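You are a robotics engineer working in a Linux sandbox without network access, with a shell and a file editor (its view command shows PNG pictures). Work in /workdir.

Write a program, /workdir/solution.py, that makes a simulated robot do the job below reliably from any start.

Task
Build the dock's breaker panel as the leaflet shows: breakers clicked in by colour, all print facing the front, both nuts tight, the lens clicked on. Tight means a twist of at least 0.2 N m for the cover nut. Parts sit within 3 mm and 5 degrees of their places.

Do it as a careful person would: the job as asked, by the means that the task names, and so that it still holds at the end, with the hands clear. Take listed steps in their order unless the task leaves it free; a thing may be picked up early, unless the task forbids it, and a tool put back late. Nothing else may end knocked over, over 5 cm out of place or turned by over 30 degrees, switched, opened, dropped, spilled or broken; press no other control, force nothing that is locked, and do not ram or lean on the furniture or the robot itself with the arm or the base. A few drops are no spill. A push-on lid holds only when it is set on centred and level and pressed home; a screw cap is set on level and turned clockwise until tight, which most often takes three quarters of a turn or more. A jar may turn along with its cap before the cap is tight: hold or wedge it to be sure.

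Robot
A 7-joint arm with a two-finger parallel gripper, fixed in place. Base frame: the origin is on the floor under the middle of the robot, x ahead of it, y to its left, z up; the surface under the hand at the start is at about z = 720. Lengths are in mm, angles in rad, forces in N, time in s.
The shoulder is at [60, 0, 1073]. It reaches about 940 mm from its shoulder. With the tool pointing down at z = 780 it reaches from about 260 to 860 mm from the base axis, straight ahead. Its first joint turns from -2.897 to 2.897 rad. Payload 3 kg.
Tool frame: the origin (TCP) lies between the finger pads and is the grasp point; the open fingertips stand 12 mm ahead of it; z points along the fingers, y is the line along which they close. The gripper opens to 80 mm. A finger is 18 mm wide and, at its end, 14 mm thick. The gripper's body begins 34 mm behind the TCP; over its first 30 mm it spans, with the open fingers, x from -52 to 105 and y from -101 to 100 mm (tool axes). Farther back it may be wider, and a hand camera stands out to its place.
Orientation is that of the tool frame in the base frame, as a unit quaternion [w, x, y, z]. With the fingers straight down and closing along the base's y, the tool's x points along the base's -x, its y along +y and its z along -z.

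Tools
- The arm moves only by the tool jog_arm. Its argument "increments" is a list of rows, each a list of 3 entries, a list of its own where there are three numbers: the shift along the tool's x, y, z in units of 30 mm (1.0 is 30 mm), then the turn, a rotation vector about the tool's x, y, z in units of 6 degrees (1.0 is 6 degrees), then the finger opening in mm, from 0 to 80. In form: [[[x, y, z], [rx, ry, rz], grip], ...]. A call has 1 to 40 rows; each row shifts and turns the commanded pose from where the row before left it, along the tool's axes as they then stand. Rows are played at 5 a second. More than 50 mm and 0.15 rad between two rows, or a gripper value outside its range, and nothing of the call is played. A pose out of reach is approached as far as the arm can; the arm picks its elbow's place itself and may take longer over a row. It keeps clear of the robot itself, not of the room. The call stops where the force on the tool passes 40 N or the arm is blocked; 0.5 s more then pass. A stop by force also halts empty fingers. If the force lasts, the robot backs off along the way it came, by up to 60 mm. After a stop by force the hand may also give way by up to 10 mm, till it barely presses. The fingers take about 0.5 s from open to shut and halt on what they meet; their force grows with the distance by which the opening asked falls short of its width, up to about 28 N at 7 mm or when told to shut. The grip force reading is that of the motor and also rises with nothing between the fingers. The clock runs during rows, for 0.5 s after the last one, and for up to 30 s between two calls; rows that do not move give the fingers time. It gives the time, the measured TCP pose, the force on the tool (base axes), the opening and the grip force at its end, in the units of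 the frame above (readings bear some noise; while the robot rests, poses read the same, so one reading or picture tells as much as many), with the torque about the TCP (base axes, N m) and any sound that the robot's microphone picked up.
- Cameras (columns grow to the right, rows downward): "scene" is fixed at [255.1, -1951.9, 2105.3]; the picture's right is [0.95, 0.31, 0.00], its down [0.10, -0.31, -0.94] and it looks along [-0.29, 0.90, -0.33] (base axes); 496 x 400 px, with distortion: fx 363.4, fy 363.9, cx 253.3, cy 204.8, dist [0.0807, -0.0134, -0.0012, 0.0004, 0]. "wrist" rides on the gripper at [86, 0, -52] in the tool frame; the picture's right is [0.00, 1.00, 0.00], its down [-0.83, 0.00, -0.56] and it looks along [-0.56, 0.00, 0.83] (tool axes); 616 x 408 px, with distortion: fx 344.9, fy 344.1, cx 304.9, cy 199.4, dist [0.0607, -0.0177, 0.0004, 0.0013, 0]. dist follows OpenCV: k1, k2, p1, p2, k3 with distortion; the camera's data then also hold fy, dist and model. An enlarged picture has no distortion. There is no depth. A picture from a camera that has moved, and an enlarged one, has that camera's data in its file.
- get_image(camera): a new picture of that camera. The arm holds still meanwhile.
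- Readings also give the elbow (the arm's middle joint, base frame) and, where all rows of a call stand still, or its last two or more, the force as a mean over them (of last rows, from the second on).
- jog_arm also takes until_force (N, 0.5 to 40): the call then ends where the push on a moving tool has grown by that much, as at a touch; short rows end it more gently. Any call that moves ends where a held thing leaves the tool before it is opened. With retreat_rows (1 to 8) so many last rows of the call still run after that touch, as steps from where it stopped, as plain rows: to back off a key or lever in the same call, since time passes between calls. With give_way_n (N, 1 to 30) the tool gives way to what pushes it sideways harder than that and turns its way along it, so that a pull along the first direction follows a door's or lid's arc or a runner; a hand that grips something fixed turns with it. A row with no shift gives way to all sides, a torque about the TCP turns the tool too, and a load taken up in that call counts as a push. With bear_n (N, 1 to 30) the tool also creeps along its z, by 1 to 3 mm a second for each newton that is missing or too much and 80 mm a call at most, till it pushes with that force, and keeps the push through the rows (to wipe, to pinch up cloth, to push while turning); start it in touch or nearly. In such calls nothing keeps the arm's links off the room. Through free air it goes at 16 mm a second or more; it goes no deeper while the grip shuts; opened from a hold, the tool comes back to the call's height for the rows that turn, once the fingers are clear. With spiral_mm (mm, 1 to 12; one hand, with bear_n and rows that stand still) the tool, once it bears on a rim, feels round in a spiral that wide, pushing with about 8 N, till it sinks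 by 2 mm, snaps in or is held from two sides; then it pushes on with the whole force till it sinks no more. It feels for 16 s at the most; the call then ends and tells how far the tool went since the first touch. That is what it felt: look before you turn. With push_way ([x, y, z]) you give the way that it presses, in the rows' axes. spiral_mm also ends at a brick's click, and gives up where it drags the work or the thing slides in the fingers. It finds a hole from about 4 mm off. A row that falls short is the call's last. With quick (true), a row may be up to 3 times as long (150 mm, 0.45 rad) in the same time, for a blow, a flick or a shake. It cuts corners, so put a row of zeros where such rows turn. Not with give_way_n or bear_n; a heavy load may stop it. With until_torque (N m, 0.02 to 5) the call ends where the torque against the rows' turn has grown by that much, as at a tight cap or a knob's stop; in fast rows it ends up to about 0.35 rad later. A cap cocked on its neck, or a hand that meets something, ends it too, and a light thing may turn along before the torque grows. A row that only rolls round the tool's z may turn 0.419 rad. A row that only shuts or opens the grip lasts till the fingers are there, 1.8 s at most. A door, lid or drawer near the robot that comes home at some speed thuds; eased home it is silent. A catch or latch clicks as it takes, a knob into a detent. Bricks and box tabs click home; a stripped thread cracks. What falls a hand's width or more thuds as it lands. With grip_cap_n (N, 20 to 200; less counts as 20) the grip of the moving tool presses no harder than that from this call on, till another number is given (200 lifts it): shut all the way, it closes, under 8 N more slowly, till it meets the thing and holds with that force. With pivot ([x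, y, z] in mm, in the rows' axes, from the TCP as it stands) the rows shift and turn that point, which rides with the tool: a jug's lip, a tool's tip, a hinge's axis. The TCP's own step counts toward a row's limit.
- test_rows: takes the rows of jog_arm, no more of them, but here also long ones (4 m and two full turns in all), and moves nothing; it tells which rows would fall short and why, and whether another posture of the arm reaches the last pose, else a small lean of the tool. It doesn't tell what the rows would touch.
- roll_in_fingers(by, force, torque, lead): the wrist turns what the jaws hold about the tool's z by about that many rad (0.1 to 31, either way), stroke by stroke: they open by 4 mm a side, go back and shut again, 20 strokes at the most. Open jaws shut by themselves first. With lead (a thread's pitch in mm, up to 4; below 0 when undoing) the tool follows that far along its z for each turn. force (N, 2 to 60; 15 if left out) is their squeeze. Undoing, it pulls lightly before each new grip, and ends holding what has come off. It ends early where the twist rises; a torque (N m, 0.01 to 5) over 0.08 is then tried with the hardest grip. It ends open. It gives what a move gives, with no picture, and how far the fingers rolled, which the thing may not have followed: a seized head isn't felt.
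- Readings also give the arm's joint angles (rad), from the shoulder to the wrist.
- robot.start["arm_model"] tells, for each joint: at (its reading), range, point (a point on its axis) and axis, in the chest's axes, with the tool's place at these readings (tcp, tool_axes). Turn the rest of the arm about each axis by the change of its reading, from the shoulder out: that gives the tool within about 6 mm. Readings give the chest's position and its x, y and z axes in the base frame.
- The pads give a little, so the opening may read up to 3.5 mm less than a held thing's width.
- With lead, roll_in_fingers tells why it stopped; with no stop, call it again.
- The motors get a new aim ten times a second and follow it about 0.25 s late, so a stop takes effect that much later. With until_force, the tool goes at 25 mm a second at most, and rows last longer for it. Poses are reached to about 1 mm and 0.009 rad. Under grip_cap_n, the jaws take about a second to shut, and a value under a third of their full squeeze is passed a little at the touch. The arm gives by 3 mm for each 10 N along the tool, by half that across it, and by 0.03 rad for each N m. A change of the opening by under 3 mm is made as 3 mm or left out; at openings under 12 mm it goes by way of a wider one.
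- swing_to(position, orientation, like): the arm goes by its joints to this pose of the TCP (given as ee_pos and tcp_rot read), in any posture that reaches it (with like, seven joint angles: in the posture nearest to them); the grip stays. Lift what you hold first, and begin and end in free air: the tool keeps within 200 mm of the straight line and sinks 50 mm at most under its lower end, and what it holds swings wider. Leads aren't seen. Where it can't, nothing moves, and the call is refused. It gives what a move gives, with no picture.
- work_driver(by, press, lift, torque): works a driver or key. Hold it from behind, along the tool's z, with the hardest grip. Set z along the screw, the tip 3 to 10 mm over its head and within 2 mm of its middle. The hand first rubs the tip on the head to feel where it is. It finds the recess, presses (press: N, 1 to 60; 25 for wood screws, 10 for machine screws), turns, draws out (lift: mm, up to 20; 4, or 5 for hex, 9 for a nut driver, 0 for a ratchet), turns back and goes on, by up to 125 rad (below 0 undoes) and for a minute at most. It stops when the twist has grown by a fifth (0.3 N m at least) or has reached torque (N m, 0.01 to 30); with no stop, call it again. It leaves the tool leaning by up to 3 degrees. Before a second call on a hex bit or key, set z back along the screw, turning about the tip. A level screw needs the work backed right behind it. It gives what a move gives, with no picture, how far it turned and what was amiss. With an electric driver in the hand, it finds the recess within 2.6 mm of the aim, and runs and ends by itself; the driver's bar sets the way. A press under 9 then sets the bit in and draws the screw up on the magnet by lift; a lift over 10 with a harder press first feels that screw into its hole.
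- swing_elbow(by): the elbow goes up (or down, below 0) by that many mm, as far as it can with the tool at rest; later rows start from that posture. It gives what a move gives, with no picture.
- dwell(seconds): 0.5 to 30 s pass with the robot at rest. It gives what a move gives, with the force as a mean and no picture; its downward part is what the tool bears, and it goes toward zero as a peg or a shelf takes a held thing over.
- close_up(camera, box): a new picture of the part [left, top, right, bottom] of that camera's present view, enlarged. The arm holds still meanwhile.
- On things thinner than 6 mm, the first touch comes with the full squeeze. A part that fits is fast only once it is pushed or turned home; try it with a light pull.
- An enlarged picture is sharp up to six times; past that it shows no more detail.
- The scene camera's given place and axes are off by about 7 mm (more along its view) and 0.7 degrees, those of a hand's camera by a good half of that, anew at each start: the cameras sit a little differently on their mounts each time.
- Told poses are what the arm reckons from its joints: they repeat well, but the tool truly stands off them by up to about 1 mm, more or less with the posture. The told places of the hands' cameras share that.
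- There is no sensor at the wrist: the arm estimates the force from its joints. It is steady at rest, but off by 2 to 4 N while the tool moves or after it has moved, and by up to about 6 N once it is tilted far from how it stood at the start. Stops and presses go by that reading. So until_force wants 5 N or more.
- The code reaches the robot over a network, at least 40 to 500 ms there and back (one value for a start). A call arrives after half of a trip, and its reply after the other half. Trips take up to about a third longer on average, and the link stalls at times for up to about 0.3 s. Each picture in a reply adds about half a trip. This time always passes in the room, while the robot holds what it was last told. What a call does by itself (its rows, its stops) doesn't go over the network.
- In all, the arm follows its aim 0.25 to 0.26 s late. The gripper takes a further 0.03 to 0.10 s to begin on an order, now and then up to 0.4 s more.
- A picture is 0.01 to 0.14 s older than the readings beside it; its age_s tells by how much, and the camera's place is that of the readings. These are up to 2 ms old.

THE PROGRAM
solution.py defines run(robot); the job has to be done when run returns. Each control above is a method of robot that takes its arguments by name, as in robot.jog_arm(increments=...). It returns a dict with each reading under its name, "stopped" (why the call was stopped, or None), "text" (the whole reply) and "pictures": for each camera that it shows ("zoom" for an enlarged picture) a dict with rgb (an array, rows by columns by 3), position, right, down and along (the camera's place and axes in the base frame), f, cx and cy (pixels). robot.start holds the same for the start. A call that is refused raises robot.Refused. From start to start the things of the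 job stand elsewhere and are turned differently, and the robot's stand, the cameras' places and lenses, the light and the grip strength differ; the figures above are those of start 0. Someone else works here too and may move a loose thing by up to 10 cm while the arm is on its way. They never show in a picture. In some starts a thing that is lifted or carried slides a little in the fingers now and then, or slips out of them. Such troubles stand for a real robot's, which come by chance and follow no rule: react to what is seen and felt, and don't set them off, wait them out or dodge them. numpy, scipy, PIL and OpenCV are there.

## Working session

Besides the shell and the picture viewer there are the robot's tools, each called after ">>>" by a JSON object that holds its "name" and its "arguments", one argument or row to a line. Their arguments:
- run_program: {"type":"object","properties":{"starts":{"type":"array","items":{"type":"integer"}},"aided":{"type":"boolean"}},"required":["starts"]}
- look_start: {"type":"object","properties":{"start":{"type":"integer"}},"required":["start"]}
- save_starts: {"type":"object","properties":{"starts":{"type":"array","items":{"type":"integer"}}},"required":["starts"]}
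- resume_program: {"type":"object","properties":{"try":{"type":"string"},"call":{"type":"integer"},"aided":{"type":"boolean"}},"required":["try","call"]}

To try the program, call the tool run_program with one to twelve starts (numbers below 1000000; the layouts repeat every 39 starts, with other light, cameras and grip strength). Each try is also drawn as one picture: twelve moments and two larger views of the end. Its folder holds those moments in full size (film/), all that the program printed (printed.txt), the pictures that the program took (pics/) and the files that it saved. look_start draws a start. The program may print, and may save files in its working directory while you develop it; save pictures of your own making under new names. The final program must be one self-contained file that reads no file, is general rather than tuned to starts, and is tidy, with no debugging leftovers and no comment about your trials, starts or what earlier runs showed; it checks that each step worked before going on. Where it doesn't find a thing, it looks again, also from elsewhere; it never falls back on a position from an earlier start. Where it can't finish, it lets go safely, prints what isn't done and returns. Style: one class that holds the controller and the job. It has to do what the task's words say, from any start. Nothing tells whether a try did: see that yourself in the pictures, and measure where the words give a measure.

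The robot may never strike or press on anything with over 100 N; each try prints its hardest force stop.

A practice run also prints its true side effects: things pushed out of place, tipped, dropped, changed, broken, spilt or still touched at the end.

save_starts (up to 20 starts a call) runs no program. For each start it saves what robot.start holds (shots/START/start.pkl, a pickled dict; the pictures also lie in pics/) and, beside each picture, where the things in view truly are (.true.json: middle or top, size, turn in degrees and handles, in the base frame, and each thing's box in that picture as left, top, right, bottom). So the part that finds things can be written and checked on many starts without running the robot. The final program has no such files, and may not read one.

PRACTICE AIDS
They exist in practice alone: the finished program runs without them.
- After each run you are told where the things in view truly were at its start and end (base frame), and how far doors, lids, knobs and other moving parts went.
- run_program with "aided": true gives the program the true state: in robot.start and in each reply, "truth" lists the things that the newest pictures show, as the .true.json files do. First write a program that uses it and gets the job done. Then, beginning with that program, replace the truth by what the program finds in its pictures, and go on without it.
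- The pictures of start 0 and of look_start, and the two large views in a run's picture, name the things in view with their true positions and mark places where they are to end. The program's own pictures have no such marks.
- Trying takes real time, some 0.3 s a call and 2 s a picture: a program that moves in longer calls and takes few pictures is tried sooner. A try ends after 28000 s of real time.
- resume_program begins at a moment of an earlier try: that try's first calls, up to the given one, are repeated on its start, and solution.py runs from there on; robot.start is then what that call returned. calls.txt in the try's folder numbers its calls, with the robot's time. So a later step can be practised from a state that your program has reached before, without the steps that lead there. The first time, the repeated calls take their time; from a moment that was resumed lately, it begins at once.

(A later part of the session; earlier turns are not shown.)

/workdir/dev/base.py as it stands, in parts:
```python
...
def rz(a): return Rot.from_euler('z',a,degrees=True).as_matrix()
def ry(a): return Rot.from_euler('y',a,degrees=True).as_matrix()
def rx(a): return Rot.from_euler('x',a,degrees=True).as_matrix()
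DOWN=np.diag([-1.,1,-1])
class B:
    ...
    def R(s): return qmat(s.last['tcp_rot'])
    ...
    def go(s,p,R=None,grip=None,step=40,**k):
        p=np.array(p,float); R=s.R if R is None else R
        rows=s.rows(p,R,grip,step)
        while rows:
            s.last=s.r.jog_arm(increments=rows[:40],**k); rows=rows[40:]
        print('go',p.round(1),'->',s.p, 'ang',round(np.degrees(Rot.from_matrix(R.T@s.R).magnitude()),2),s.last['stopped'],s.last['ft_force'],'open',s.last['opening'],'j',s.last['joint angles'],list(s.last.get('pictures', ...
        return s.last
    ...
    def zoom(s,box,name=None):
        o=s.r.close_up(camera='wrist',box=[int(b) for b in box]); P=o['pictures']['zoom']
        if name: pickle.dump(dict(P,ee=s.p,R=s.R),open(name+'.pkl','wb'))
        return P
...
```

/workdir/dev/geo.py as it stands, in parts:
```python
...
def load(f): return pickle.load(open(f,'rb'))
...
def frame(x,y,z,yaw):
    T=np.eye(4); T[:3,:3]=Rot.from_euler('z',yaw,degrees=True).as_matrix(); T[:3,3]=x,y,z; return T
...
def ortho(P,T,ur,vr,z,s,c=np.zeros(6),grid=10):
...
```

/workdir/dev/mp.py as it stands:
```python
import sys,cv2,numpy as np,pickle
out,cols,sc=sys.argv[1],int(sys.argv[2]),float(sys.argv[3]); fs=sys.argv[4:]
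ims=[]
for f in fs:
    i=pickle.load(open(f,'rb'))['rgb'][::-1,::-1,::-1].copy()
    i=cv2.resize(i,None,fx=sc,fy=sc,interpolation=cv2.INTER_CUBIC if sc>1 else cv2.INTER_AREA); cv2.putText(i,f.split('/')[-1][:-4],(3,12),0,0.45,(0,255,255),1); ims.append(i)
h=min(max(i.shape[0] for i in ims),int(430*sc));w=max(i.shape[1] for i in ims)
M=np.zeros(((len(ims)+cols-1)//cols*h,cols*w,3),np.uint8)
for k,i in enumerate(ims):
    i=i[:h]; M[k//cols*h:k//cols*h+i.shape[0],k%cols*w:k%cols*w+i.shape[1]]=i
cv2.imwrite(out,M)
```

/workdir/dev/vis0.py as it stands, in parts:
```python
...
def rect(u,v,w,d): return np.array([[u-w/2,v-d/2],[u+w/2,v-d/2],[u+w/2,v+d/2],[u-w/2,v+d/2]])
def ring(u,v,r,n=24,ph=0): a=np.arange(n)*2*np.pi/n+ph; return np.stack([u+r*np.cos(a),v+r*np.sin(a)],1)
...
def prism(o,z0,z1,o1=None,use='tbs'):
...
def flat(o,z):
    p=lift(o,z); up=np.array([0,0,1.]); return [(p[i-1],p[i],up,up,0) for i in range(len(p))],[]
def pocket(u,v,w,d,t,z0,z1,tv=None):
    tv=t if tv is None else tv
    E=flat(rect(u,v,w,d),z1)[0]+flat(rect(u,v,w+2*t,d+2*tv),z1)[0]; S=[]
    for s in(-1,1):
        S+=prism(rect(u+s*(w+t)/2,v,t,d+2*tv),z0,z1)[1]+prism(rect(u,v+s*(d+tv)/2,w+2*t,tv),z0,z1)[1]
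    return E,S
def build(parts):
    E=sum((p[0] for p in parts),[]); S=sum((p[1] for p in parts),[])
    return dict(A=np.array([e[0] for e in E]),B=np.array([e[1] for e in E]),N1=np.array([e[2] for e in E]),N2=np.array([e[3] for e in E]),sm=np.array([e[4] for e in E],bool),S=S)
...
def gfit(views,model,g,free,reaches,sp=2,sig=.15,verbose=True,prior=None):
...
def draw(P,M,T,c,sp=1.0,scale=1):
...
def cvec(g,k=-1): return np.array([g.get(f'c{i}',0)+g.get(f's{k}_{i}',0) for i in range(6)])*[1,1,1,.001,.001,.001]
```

View /tmp/a.png

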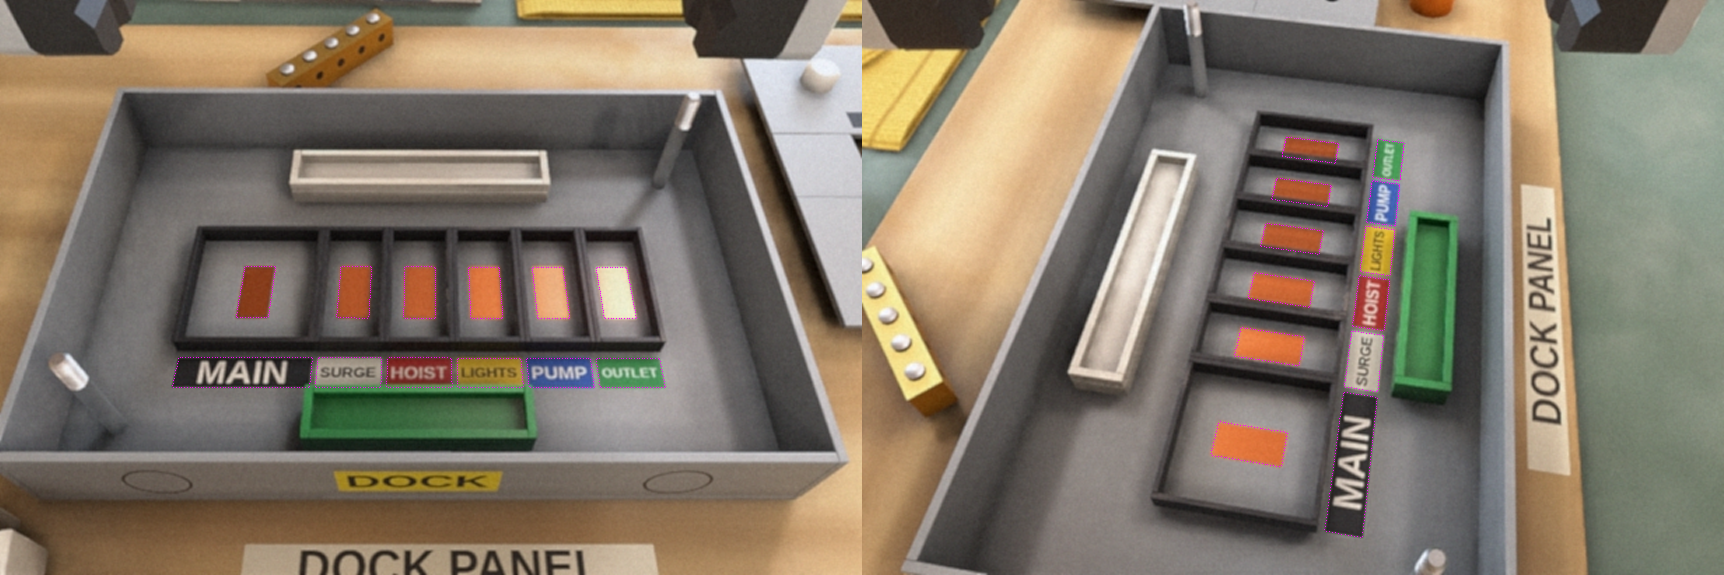

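```bash
cd /workdir/dev; cat > g2.py <<'E'
from vis0 import *
V=[load(f'../runs/005_start6/case{k}.pkl') for k in range(8)]
V+=[load('../runs/004_start6/casez.pkl'),load('../runs/004_start6/case2z.pkl')]
US=np.array([-65,-26,0,26,52,78.])
g=pickle.load(open('g1.pkl','rb')); g={k:v for k,v in g.items() if k[0]!='s'}
g.update(c0=-2.6,c1=-.8,c2=-3.4,c3=2,c4=-5,c5=-4,x=-.2,y=-.5,yaw=0,zf=3,pw=12,pd=24,lv=-36,lw=24,ld=12)
g.update(fw=21,fd=49,ft=2.5,fz=10,nw=102,nd=13.5,nt=3,nz=14,nv=56,gw=72,gv=-55,gz=14,wz=36,wt=2.5,ww=250,wd=160,au=-105,av=-55,bu=105,bv=55,sr=3,sz=53)
def m(g):
    ps=[flat(rect(u,0,g['pw'],g['pd']),g['zf']) for u in US]+[flat(rect(u,g['lv'],g['lw']+(26 if u==-65 else 0),g['ld']),g['zf']) for u in US]
    for u in US:
        E,S=pocket(u,0,g['fw']+(26 if u==-65 else 0),g['fd'],g['ft'],3,g['fz']); ps.append((E[:4],S))
    ps.append(flat(rect(0,0,156+g['fw']+2*g['ft'],g['fd']+2*g['ft']),g['fz']))
    ps+=[pocket(0,g['nv'],g['nw'],g['nd'],g['nt'],3,g['nz']),pocket(0,g['gv'],g['gw'],g['nd'],g['nt'],3,g['gz']),pocket(0,0,g['ww']-2*g['wt'],g['wd']-2*g['wt'],g['wt'],0,g['wz'])]
    ps+=[prism(ring(g['au'],g['av'],g['sr'],16),3,g['sz'],use='ts'),prism(ring(g['bu'],g['bv'],g['sr'],16),3,g['sz'],use='ts')]
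    return build(ps),frame(565+g['x'],-40+g['y'],729,-90+g['yaw'])
C=[f'c{i}' for i in range(6)]
if __name__=='__main__':
    g=gfit(V,m,g,['fz','nz','nv','gv','gz','wz','au','av','bu','bv'],[3,3,2.5,2,2,1.5])
    g=gfit(V,m,g,'fw fd ft fz nw nd nt nz nv gw gv gz wz wt ww wd au av bu bv sr sz'.split(),[1.5,1,1,.7])
    g=gfit(V,m,g,C+'x y yaw zf pw pd lv lw ld fw fd ft fz nw nd nt nz nv gw gv gz wz wt ww wd au av bu bv sr sz'.split()+[f's{k}_{i}' for k in range(10) for i in range(3)],[1,.7,.7],prior={'s':.2})
    pickle.dump(g,open('g2.pkl','wb'))
    M,T=m(g); cv2.imwrite('/tmp/a.png',np.hstack([draw(V[k],M,T,cvec(g,k),scale=1.4) for k in (1,3)]))
E
time python g2.py
```

```text
med res 0.344 {'fz': 10.64, 'nz': 14.99, 'nv': 56.17, 'gv': -56.22, 'gz': 15.11, 'wz': 38.31, 'au': -105.19, 'av': -57.55, 'bu': 104.95, 'bv': 57.37}
med res 0.155 {'fw': 22.03, 'fd': 50.19, 'ft': 1.81, 'fz': 10.55, 'nw': 103.42, 'nd': 13.53, 'nt': 3.07, 'nz': 14.86, 'nv': 56.19, 'gw': 72.62, 'gv': -56.21, 'gz': 15.06, 'wz': 35.64, 'wt': 3.22, 'ww': 255.47, 'wd': 163.43, 'au': -105.21, 'av': -57.52, 'bu': 105.03, 'bv': 57.4, 'sr': 3.16, 'sz': 51.88}
med res 0.075 {'c0': -1.89, 'c1': -0.79, 'c2': -4.75, 'c3': 0.49, 'c4': -7.78, 'c5': -0.08, 'x': -0.19, 'y': -0.47, 'yaw': -0.18, 'zf': 4.06, 'pw': 12.49, 'pd': 24.49, 'lv': -35.87, 'lw': 23.81, 'ld': 12.16, 'fw': 22.08, 'fd': 50.26, 'ft': 1.93, 'fz': 11.65, 'nw': 103.59, 'nd': 13.55, 'nt': 3.09, 'nz': 15.93, 'nv': 56.36, 'gw': 72.78, 'gv': -56.31, 'gz': 15.9, 'wz': 36.5, 'wt': 3.16, 'ww': 255.92, 'wd': 163.91, 'au': -105.45, 'av': -57.3, 'bu': 105.39, 'bv': 57.41, 'sr': 3.16, 'sz': 52.78, 's0_0': 0.15, 's0_1': -0.07, 's0_2': 0.11, 's1_0': -0.14, 's1_1': -0.09, 's1_2': 0.22, 's2_0': -0.04, 's2_1': 0.06, 's2_2': -0.08, 's3_0': -0.15, 's3_1': 0.09, 's3_2':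 -0.06, 's4_0': -0.02, 's4_1': -0.06, 's4_2': 0.04, 's5_0': -0.02, 's5_1': -0.12, 's5_2': 0.08, 's6_0': 0.03, 's6_1': 0.02, 's6_2': -0.05, 's7_0': 0.11, 's7_1': -0.05, 's7_2': 0.29, 's8_0': 0.13, 's8_1': 0.05, 's8_2': -0.09, 's9_0': -0.05, 's9_1': 0.16, 's9_2': -0.48}
real	0m8.830s
user	0m11.081s
sys	0m0.117s
```

View /tmp/a.png

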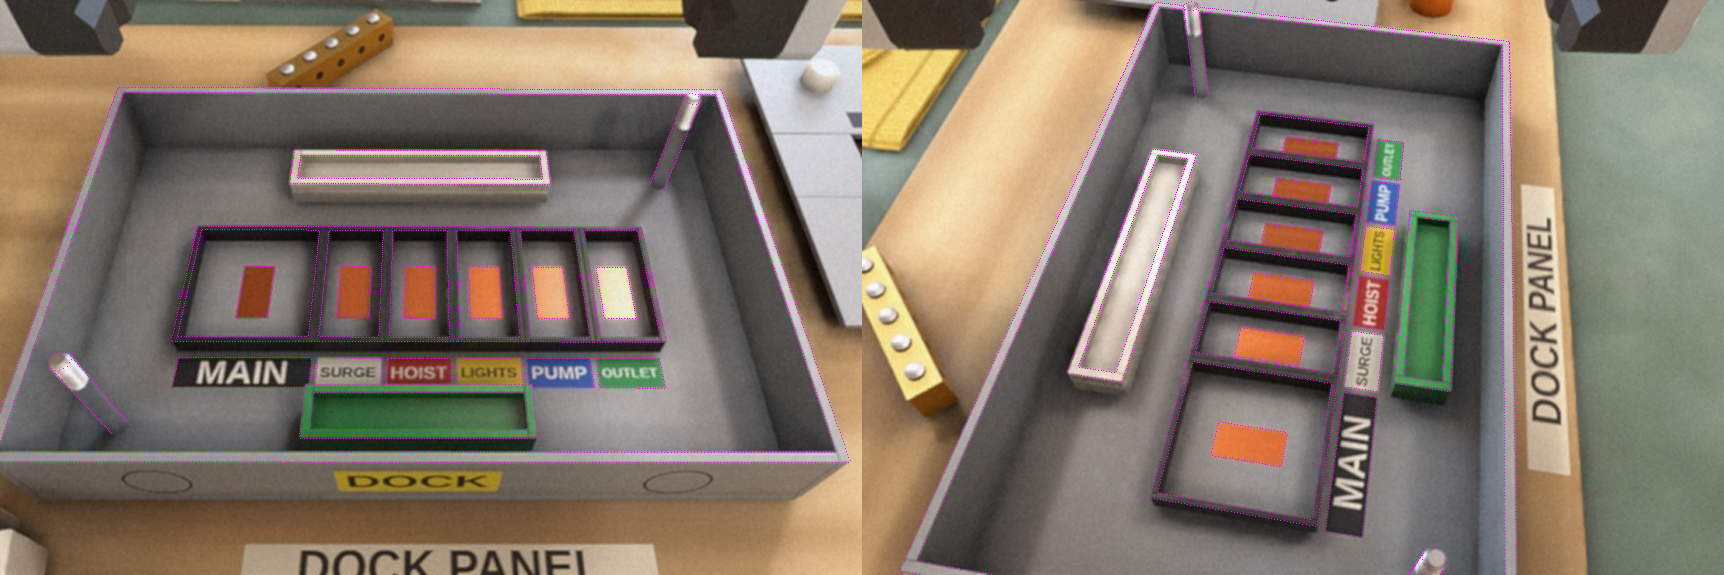

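```bash
cd /workdir/dev; cat > g3.py <<'E'
from vis0 import *
V=[load(f'../runs/005_start6/case{k}.pkl') for k in range(8)]
V+=[load('../runs/004_start6/casez.pkl'),load('../runs/004_start6/case2z.pkl'),load('../runs/005_start6/fing80.pkl')]
g=pickle.load(open('g2.pkl','rb')); g={k:v for k,v in g.items() if not(k[0]=='s' and k[1].isdigit())}
for k in 'pw pd lv lw ld fw fd ft nw nd nt nv gw gv ww wd au av bu bv'.split(): g[k]/=1.024
g.update(p=25.4,c2=g['c2']+6.3,ww=250,wd=160)
def m(g):
    p=g['p']; US=np.array([-2.5,-1,0,1,2,3])*p; X=[p,0,0,0,0,0]
    ps=[flat(rect(u,0,g['pw'],g['pd']),g['zf']) for u in US]+[flat(rect(u,g['lv'],g['lw']+x,g['ld']),g['zf']) for u,x in zip(US,X)]
    for u,x in zip(US,X):
        E,S=pocket(u,0,g['fw']+x,g['fd'],g['ft'],3,g['fz']); ps.append((E[:4],S))
    ps.append(flat(rect(0,0,6*p+g['fw']+2*g['ft'],g['fd']+2*g['ft']),g['fz']))
    ps+=[pocket(0,g['nv'],g['nw'],g['nd'],g['nt'],3,g['nz']),pocket(0,g['gv'],g['gw'],g['nd'],g['nt'],3,g['gz']),pocket(0,0,g['ww']-2*g['wt'],g['wd']-2*g['wt'],g['wt'],0,g['wz'])]
    ps+=[prism(ring(g['au'],g['av'],g['sr'],16),3,g['sz'],use='ts'),prism(ring(g['bu'],g['bv'],g['sr'],16),3,g['sz'],use='ts')]
    return build(ps),frame(565+g['x'],-40+g['y'],729,-90+g['yaw'])
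C=[f'c{i}' for i in range(6)]
g=gfit(V[:10],m,g,C+['x','y','yaw'],[1.5,1,1])
g=gfit(V,m,g,C+'x y yaw p zf pw pd lv lw ld fw fd ft fz nw nd nt nz nv gw gv gz wz wt wd au av bu bv sr sz'.split()+[f's{k}_{i}' for k in range(11) for i in range(3)],[1,1,.7,.7],prior={'s':.2})
pickle.dump(g,open('g3.pkl','wb'))
E
time python g3.py
```

```text
med res 0.12 {'c0': -2.93, 'c1': -0.4, 'c2': 1.36, 'c3': 1.4, 'c4': -3.86, 'c5': -8.07, 'x': -0.21, 'y': -0.47, 'yaw': 0.31}
med res 0.082 {'c0': -1.85, 'c1': -0.77, 'c2': 1.71, 'c3': 0.39, 'c4': -7.71, 'c5': -0.26, 'x': -0.19, 'y': -0.46, 'yaw': -0.17, 'p': 25.4, 'zf': 4.19, 'pw': 12.17, 'pd': 23.91, 'lv': -35.03, 'lw': 23.27, 'ld': 11.89, 'fw': 21.54, 'fd': 49.14, 'ft': 1.85, 'fz': 11.63, 'nw': 101.17, 'nd': 13.22, 'nt': 3.03, 'nz': 15.81, 'nv': 55.04, 'gw': 71.07, 'gv': -54.98, 'gz': 15.82, 'wz': 35.88, 'wt': 3.11, 'wd': 160.12, 'au': -102.98, 'av': -55.96, 'bu': 102.96, 'bv': 56.07, 'sr': 3.09, 'sz': 51.79, 's0_0': 0.14, 's0_1': -0.1, 's0_2': 0.1, 's1_0': -0.16, 's1_1': -0.09, 's1_2': 0.2, 's2_0': -0.05, 's2_1': 0.04, 's2_2': -0.09, 's3_0': -0.18, 's3_1': 0.06, 's3_2': -0.07, 's4_0': -0.0, 's4_1': -0.05, 's4_2': 0.03, 's5_0': 0.0, 's5_1': -0.13, 's5_2': 0.05, 's6_0': 0.01, 's6_1': -0.02, 's6_2': -0.08, 's7_0': 0.12, 's7_1': -0.07, 's7_2': 0.27, 's8_0': 0.1, 's8_1': 0.05, 's8_2': 0.13, 's9_0': -0.06, 's9_1': 0.18, 's9_2': -0.24, 's10_0': 0.09, 's10_1': 0.13, 's10_2': -0.31}
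real	0m6.774s
user	0m8.072s
sys	0m0.124s
```

```bash
cd /workdir/dev; cat > g4.py <<'E'
from vis0 import *
G=pickle.load(open('g3.pkl','rb')); C={f'c{i}':G[f'c{i}'] for i in range(6)}
L=lambda n,ks:[load(f'../runs/005_start6/{n}{k}.pkl') for k in ks]
def pose(g,x,y,z,yaw,tilt=0):
    T=frame(x+g['x'],y+g['y'],z+g['z'],yaw+g['yaw']); T[:3,:3]=T[:3,:3]@Rot.from_euler('y',tilt,degrees=True).as_matrix(); return T
def brk(g):
    ps=[prism(rect(0,0,g['fw'],g['fd']),0,g['z1']),prism(rect(0,0,g['w'],g['d']),g['z1'],g['z2']),prism(rect(0,0,g['w'],g['d']),g['z2'],g['z3'],use='ts'),
        prism(rect(0,0,g['uw'],g['ud']),g['z3'],g['z4']),prism(rect(0,g['tv'],g['tw'],g['td']),g['z4'],g['z5'])]
    for u in g['dots']: ps.append(flat(ring(u*g['du'],g['dv'],g['dr'],12),g['z3']+.1))
    return build(ps)
ims=[]
def show(V,m,g,ks):
    M,T=m(g)
    for k in ks: ims.append(draw(V[k],M,T,cvec(g,k),sp=.7)[:411,:616])
g=dict(C,x=0,y=0,z=0,yaw=0,fw=20.4,fd=48,z1=8,w=24,d=54,z2=16,z3=30,uw=23,ud=34,z4=41,tv=4,tw=13,td=9,z5=49,dots=[0],du=12.7,dv=22,dr=3)
V=L('blue',range(4)); m=lambda g:(brk(g),pose(g,497,225,729,-90))
gfit(V,m,g,['x','y','yaw','z1','z2','z3','z4','tv','ud'],[2,2,1.5,1.5,1]);gfit(V,m,g,'x y yaw fw fd z1 w d z2 z3 uw ud z4 tv tw td z5 dv dr'.split(),[1,1,.7,.7],sp=1)
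show(V,m,g,[1,2]); gb=dict(g)
g=dict(gb,x=0,y=0,yaw=0,fw=45.8,w=49.4,uw=48.4,tw=38,dots=[-1,1])
V=L('dbl',range(3))+[load('../runs/004_start6/partsz.pkl')]; m=lambda g:(brk(g),pose(g,590,295,729,-90))
gfit(V,m,g,['x','y','yaw','tw'],[2,2,1.5,1.5,1]);gfit(V,m,g,'x y yaw fw w d uw ud z4 tv tw td z5 du dv dr'.split(),[1,1,.7,.7],sp=1)
show(V,m,g,[1])
V=L('surge',range(4))
def m(g):
    T=pose(g,457,102,741,-80,90); T[:3,3]-=T[:3,2]*21
    T=T.copy(); return brk(g),T
def m(g):
    T=frame(457+g['x'],102+g['y'],741+g['z'],g['yaw']); T[:3,:3]=T[:3,:3]@Rot.from_euler('y',90,degrees=True).as_matrix(); T[:3,3]-=T[:3,2]*21; return brk(g),T
g=dict(gb,x=0,y=0,yaw=9,tw=10,td=8,z5=42,tv=5)
gfit(V,m,g,['x','y','yaw'],[4,3,2,2,1.5,1.5,1]);gfit(V,m,g,'x y z yaw fw fd w d uw ud z1 z2 z4 tv tw td z5'.split(),[1,1,.7,.7],sp=1)
show(V,m,g,[1,3])
def bar(g):
    ps=[prism(rect(0,0,g['l'],g['w']),0,g['h'])]
    for i in range(g['n']): ps.append(prism(ring((i-(g['n']-1)/2)*g['p'],0,g['r'],12),g['h'],g['h2'],use='tb'))
    return build(ps)
for nm,g,ps in (('neut',dict(l=100,n=7,p=13),(661,304,729,-114)),('gnd',dict(l=70,n=5,p=13),(699,3,729,135))):
    g.update(C,x=0,y=0,z=0,yaw=0,w=12,h=14,r=3.1,h2=15.5); V=L(nm,range(3)); m=lambda g:(bar(g),pose(g,*ps))
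    gfit(V,m,g,['x','y','yaw','h','p'],[2,2,1.5,1.5,1]);gfit(V,m,g,'x y yaw l w h p r h2'.split(),[1,1,.7,.7],sp=1); show(V,m,g,[1])
g=dict(C,x=0,y=0,z=0,yaw=0,r=12.8,h=16,ri=3.3); V=L('nut',range(3))
m=lambda g:(build([prism(ring(0,0,g['r'],12),0,g['h']),flat(ring(0,0,g['ri'],12),g['h'])]),pose(g,497,-320,729,-90))
gfit(V,m,g,'x y yaw r h ri'.split(),[2,1.5,1,1,.7,.7],sp=1); show(V,m,g,[2])
g=dict(C,x=0,y=0,z=0,yaw=0,r=12,h=13,h2=17,r2=8); V=L('lens',range(3))
m=lambda g:(build([prism(ring(0,0,g['r']),0,g['h']),prism(ring(0,0,g['r']),g['h'],g['h2'],ring(0,0,g['r2']),use='ts')]),pose(g,517,-239,729,0))
gfit(V,m,g,'x y r h h2 r2'.split(),[2,1.5,1,1,.7,.7],sp=1); show(V,m,g,[2])
ims=[cv2.copyMakeBorder(i,0,411-i.shape[0],0,616-i.shape[1],0) for i in ims]
cv2.imwrite('/tmp/a.png',np.vstack([np.hstack(ims[i:i+3]) for i in (0,3,6)]))
V=L('cov',[0]); cv2.imwrite('/tmp/b.png',ortho(V[0],frame(625,-320,739,-90),(-130,130),(-85,85),3,3.5,cvec(C)))
E
time python g4.py
```

```text
med res 0.18 {'x': 0.08, 'y': -0.16, 'yaw': -0.64, 'z1': 7.47, 'z2': 15.67, 'z3': 30.18, 'z4': 40.89, 'tv': 3.9, 'ud': 33.07}
med res 0.125 {'x': 0.08, 'y': -0.14, 'yaw': -0.22, 'fw': 18.35, 'fd': 47.18, 'z1': 7.06, 'w': 23.4, 'd': 53.43, 'z2': 15.3, 'z3': 30.11, 'uw': 23.52, 'ud': 32.96, 'z4': 41.12, 'tv': 4.04, 'tw': 13.45, 'td': 9.25, 'z5': 48.76, 'dv': 21.87, 'dr': 3.13}
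med res 0.191 {'x': 0.09, 'y': -0.44, 'yaw': -0.27, 'tw': 39.38}
med res 0.147 {'x': 0.09, 'y': -0.46, 'yaw': -0.18, 'fw': 44.66, 'w': 49.17, 'd': 53.13, 'uw': 48.59, 'ud': 33.04, 'z4': 40.93, 'tv': 4.05, 'tw': 39.21, 'td': 9.81, 'z5': 48.63, 'du': 12.69, 'dv': 22.05, 'dr': 3.1}
med res 0.217 {'x': -0.18, 'y': 0.1, 'yaw': 7.32}
med res 0.103 {'x': -0.32, 'y': 0.07, 'z': 0.42, 'yaw': 7.59, 'fw': 17.32, 'fd': 48.12, 'w': 23.28, 'd': 53.74, 'uw': 22.73, 'ud': 33.51, 'z1': 7.83, 'z2': 15.64, 'z4': 40.99, 'tv': 4.75, 'tw': 8.72, 'td': 8.05, 'z5': 42.18}
med res 0.207 {'x': 0.01, 'y': -0.13, 'yaw': 0.08, 'h': 16.06, 'p': 13.3}
med res 0.198 {'x': -0.01, 'y': -0.16, 'yaw': 0.05, 'l': 100.0, 'w': 11.97, 'h': 16.06, 'p': 13.52, 'r': 3.13, 'h2': 15.5}
med res 0.139 {'x': -0.22, 'y': -0.29, 'yaw': 0.13, 'h': 15.98, 'p': 13.72}
med res 0.115 {'x': -0.3, 'y': -0.23, 'yaw': 0.15, 'l': 69.99, 'w': 12.05, 'h': 16.0, 'p': 13.58, 'r': 3.48, 'h2': 15.5}
med res 0.067 {'x': -0.32, 'y': 0.3, 'yaw': 0.19, 'r': 13.02, 'h': 16.22, 'ri': 3.3}
med res 0.065 {'x': -0.09, 'y': 0.14, 'r': 12.02, 'h': 13.12, 'h2': 17.14, 'r2': 8.04}
real	0m2.393s
user	0m2.439s
sys	0m0.125s
```

View /tmp/a.png

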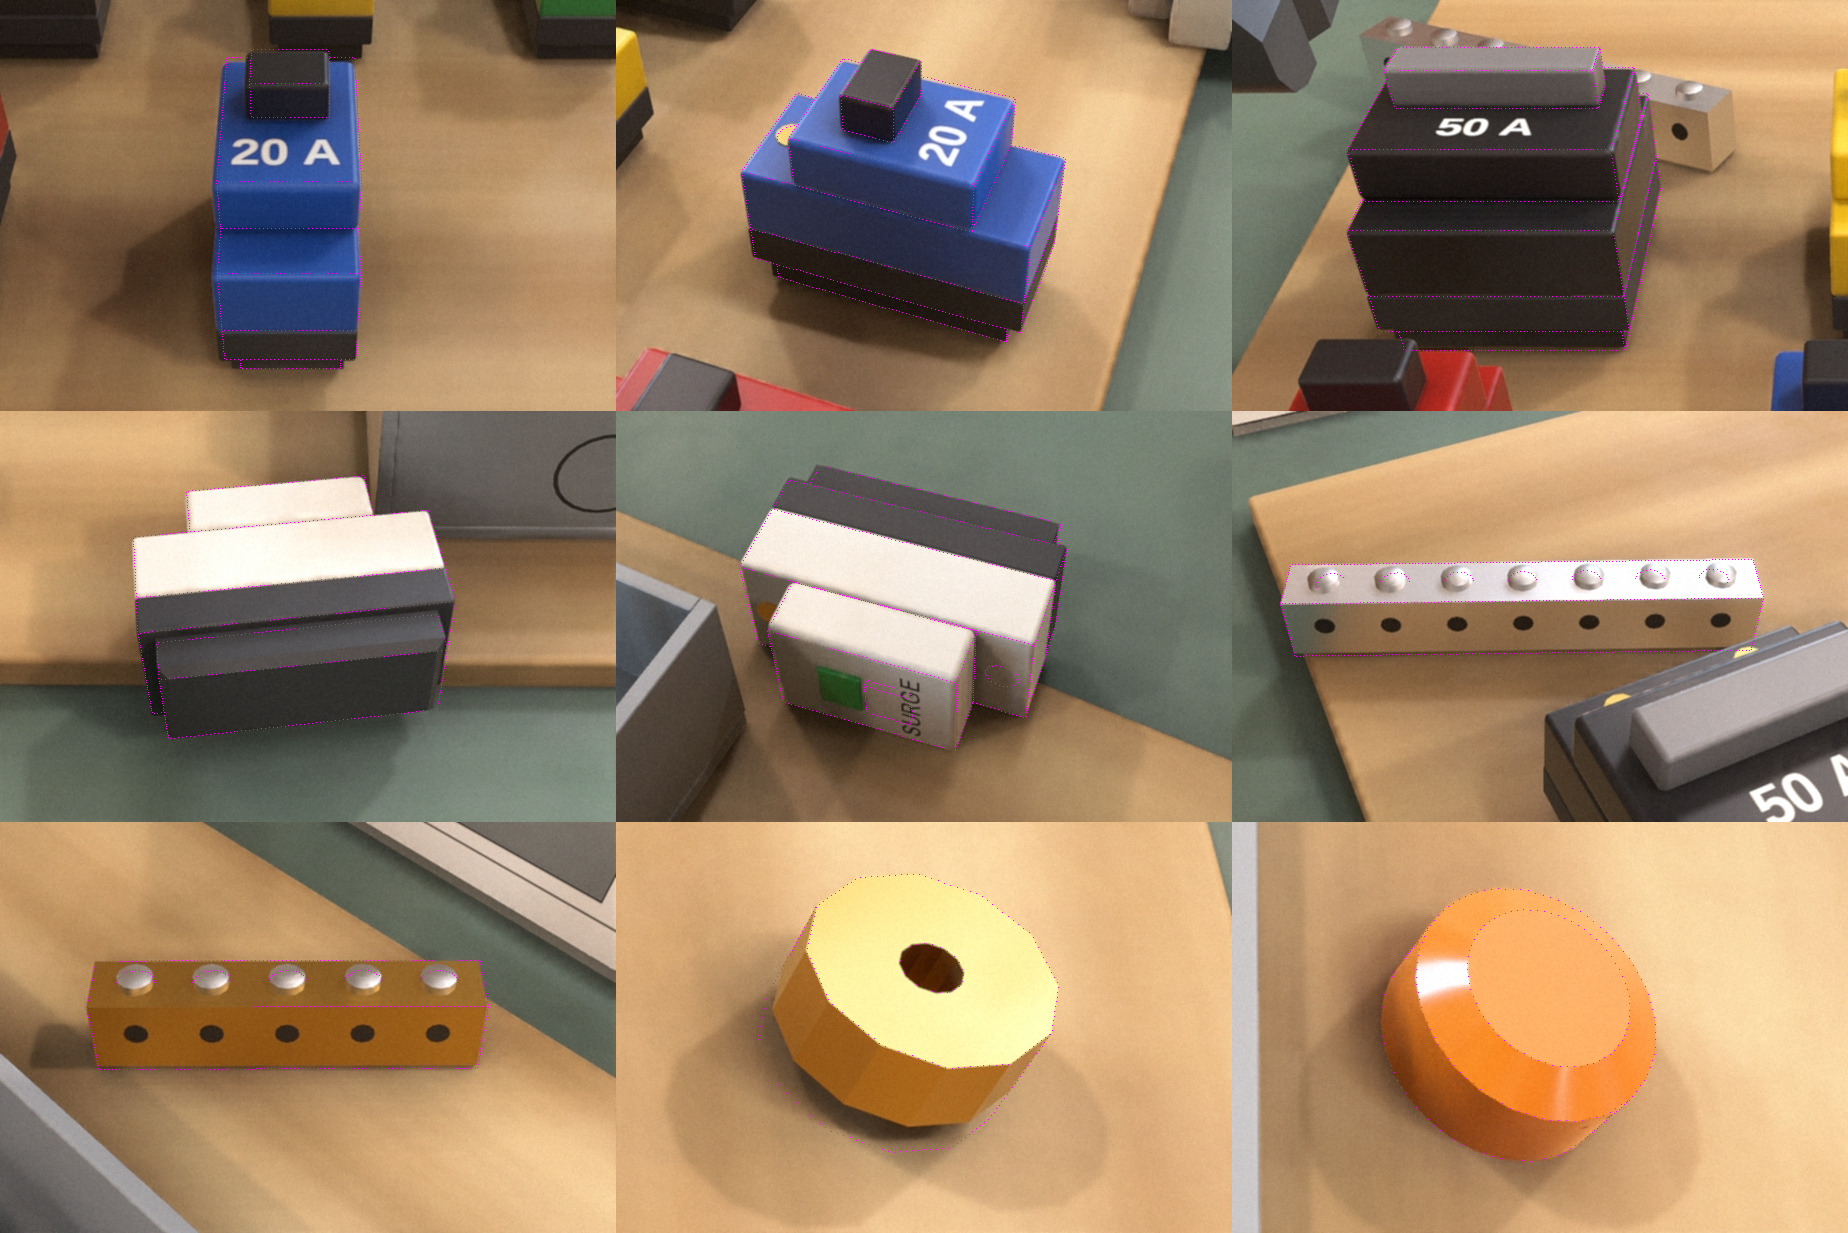

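View /tmp/b.png

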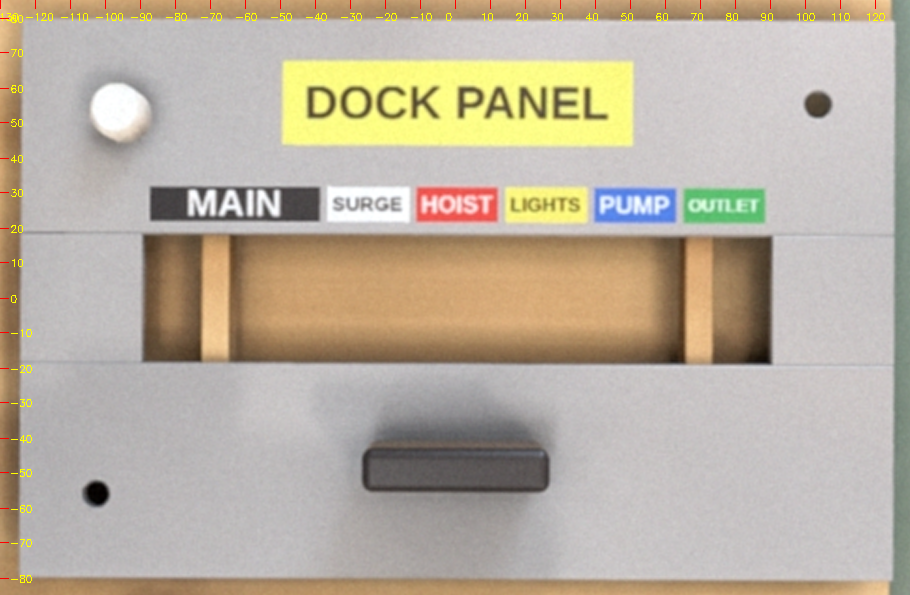

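```bash
cd /workdir/dev; cat > g5.py <<'E'
from vis0 import *
G=pickle.load(open('g3.pkl','rb')); C={f'c{i}':G[f'c{i}'] for i in range(6)}
L=lambda n,ks:[load(f'../runs/005_start6/{n}{k}.pkl') for k in ks]
V=L('cov',range(3))+[load('../runs/004_start6/covz.pkl')]
def m(g):
    p=25.4; US=np.array([-2.5,-1,0,1,2,3])*p; X=[p,0,0,0,0,0]; z=g['t']
    ps=[flat(rect(u,g['lv'],23.4+x,g['ld']),z) for u,x in zip(US,X)]+[flat(rect(0,g['yv'],g['yw'],g['yd']),z),flat(rect(0,0,250,160),z),flat(rect(0,0,g['ww'],g['wd']),z)]
    ps+=[flat(ring(s*103,s*56,g['hr'],16),z) for s in(-1,1)]+[prism(rect(0,g['hv'],g['hw'],g['hd']),z,g['hz']),prism(ring(g['au'],g['av'],g['ar']),z,g['az']),prism(ring(g['au'],g['av'],g['ar']),g['az'],g['az2'],ring(g['au'],g['av'],g['ar2']),use='ts')]
    return build(ps),frame(625+g['x'],-320+g['y'],739,-90+g['yaw'])
g=dict(C,x=0,y=0,yaw=0,t=3,lv=27,ld=10,yv=56,yw=100,yd=24,ww=180,wd=36,hr=3.7,hv=-46,hw=50,hd=12,hz=26,au=-94,av=52,ar=8,az=10,az2=13,ar2=6)
gfit(V,m,g,'x y yaw t hv hz au av az'.split(),[2,2,1.5,1]); gfit(V,m,g,[k for k in g if k not in C],[1,1,.7,.7],sp=1)
V2=L('nut',range(3))
m2=lambda g:(build([prism(ring(0,0,13,12),g['h0'],16),flat(ring(0,0,3.3,12),16)]),frame(497+g['x'],-320+g['y'],729,-90))
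gfit(V2,m2,dict(C,x=0,y=0,h0=4),['x','y','h0'],[1,1,.7],sp=1)
E
python g5.py; cd ..; cat dev/base.py > solution.py; cat >> solution.py <<'E'
def run(robot):
    b=B(robot); S=robot.start['pictures']['scene']
    def sc(name,half=130):
        q=np.stack([S['right'],S['down'],S['along']])@(b.p+[0,0,60]-S['position']); c=q[:2]/q[2]*S['f']+[S['cx'],S['cy']]; h=half*S['f']/q[2]
        P=robot.close_up(camera='scene',box=[int(c[0]-h*1.24),int(c[1]-h),int(c[0]+h*1.24),int(c[1]+h)])['pictures']['zoom']
        pickle.dump(dict(P,ee=b.p,R=b.R),open(name+'.pkl','wb'))
    p=np.array([480,0,1000.]); d=S['position']-p; az=np.degrees(np.arctan2(d[1],d[0])); el=np.degrees(np.arctan2(d[2],np.hypot(*d[:2])))
    print(az,el)
    b.go(p,rz(az+90)@rx(-el)@DOWN,80); sc('side')
    b.go(p,rz(az+180)@ry(el)@DOWN,80); sc('back')
    b.go([450,-100,950],DOWN)
    for g in (80,54,24,0):
        b.go([450,-100,950],DOWN,g); b.zoom([305-g*1.75-80,280,305+g*1.75+80,408],f'fing{g}')
    b.go([450,-100,950],DOWN,24); b.zoom([225,300,385,408],'fingb')
E
```

```text
med res 0.126 {'x': -0.32, 'y': -0.4, 'yaw': -0.2, 't': 2.74, 'hv': -45.74, 'hz': 25.94, 'au': -95.01, 'av': 52.06, 'az': 7.48}
med res 0.089 {'x': -0.37, 'y': -0.42, 'yaw': -0.2, 't': 2.65, 'lv': 27.13, 'ld': 9.87, 'yv': 56.16, 'yw': 100.14, 'yd': 24.04, 'ww': 179.64, 'wd': 36.81, 'hr': 3.57, 'hv': -45.8, 'hw': 48.57, 'hd': 11.37, 'hz': 25.61, 'au': -95.09, 'av': 52.27, 'ar': 7.59, 'az': 6.7, 'az2': 11.52, 'ar2': 6.5}
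med res 0.077 {'x': -0.36, 'y': 0.25, 'h0': 5.01}
```

>>> {"name": "run_program", "arguments": {
  "starts": [4]
}}

```text
start 4: the program ran to its end; ended at 16 s after 15 calls; force stops 0; side effects: none; picture: runs/006_start4/film.png
truly, at the start (base frame, mm): neutral bar middle [727.0, 307.0, 737.0], turned -145.0 degrees; ground bar middle [734.0, 149.0, 737.0], turned -130.0 degrees; panel cover middle [675.0, -320.0, 752.0], turned -90.0 degrees; double breaker middle [640.0, 295.0, 753.0], turned -90.0 degrees; surge module middle [482.0, 141.0, 737.0], turned 157.0 degrees; red breaker middle [547.0, 295.0, 753.0], turned -90.0 degrees; yellow breaker middle [640.0, 218.0, 753.0], turned -90.0 degrees; blue breaker middle [539.0, 241.0, 741.0], turned -115.0 degrees; green breaker middle [640.0, 155.0, 753.0], turned -90.0 degrees; cover nut middle [545.0, -371.0, 737.0], turned 119.0 degrees; cover nut middle [547.0, -320.0, 737.0], turned -90.0 degrees; lamp lens middle [547.0, -250.0, 737.0], turned -90.0 degrees
truly, at the end (base frame, mm): neutral bar middle [727.0, 307.0, 737.0], turned -145.0 degrees; ground bar middle [734.0, 149.0, 737.0], turned -130.0 degrees; panel cover middle [675.0, -320.0, 752.0], turned -90.0 degrees; double breaker middle [640.0, 295.0, 753.0], turned -90.0 degrees; surge module middle [482.0, 141.0, 737.0], turned 157.0 degrees; yellow breaker middle [640.0, 218.0, 753.0], turned -90.0 degrees; green breaker middle [640.0, 155.0, 753.0], turned -90.0 degrees; cover nut middle [545.0, -371.0, 737.0], turned 119.0 degrees; cover nut middle [547.0, -320.0, 737.0], turned -90.0 degrees; lamp lens middle [547.0, -250.0, 737.0], turned -90.0 degrees; dock panel case middle [615.0, -40.0, 756.0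], turned -90.0 degrees; dock panel parts board middle [645.0, -50.0, 729.0], turned -90.0 degrees
-99.28941108082796 28.68381474249011
go [ 480.    0. 1000.] -> [4.803e+02 9.000e-01 1.000e+03] ang 0.34 None [-1.7, 1.2, -0.8] open 80.0 j [0.393, -0.187, -0.211, 2.471, -0.569, 1.117, 0.674] []
go [ 480.    0. 1000.] -> [ 479.2   -1.4 1000.5] ang 0.37 None [-2.1, 0.6, -0.5] open 80.0 j [0.538, -0.206, -0.358, 2.48, -0.606, 1.122, -0.873] []
go [ 450. -100.  950.] -> [450.4 -99.9 950.1] ang 0.36 None [-0.2, 0.5, -0.9] open 80.0 j [0.269, -0.274, -0.543, 2.681, -0.22, 0.709, -0.084] []
go [ 450. -100.  950.] -> [450.3 -99.9 950. ] ang 0.43 None [-0.6, 0.2, -1.1] open 80.0 j [0.271, -0.274, -0.543, 2.681, -0.222, 0.71, -0.093] []
go [ 450. -100.  950.] -> [ 450.4 -100.   950.2] ang 0.47 None [-0.6, -0.4, -0.6] open 54.0 j [0.272, -0.274, -0.548, 2.679, -0.209, 0.714, -0.096] []
go [ 450. -100.  950.] -> [ 449.5 -100.   950.1] ang 0.43 None [-0.4, 0.1, -0.3] open 23.9 j [0.267, -0.279, -0.545, 2.688, -0.223, 0.7, -0.093] []
go [ 450. -100.  950.] -> [ 449.8 -100.   950.2] ang 0.34 None [-0.8, 0.6, -0.8] open 0.0 j [0.267, -0.276, -0.541, 2.683, -0.222, 0.71, -0.084] []
go [ 450. -100.  950.] -> [ 449.7 -100.1  950.1] ang 0.54 None [-1.3, 0.7, -0.6] open 23.9 j [0.272, -0.274, -0.548, 2.679, -0.211, 0.714, -0.103] []
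```

```bash
cd /workdir/dev; python - <<'E'
from vis0 import *
ims=[]
for n in ('side','back'):
    P=load(f'../runs/006_start4/{n}.pkl'); T=np.eye(4); R=P['R']
    T[:3,:3]=R@(np.array([[1,0,0],[0,0,-1],[0,1,0]]).T if n=='side' else np.array([[0,1,0],[0,0,-1],[-1,0,0]]).T); T[:3,3]=P['ee']
    ims.append(ortho(P,T,(-140,140),(-30,220),0,2.2,grid=20))
cv2.imwrite('/tmp/a.png',np.hstack(ims))
E
cd ../runs/006_start4; python ../../dev/mp.py /tmp/b.png 2 1 fing80.pkl fing54.pkl fing0.pkl fingb.pkl
```

```text
(no output)
```

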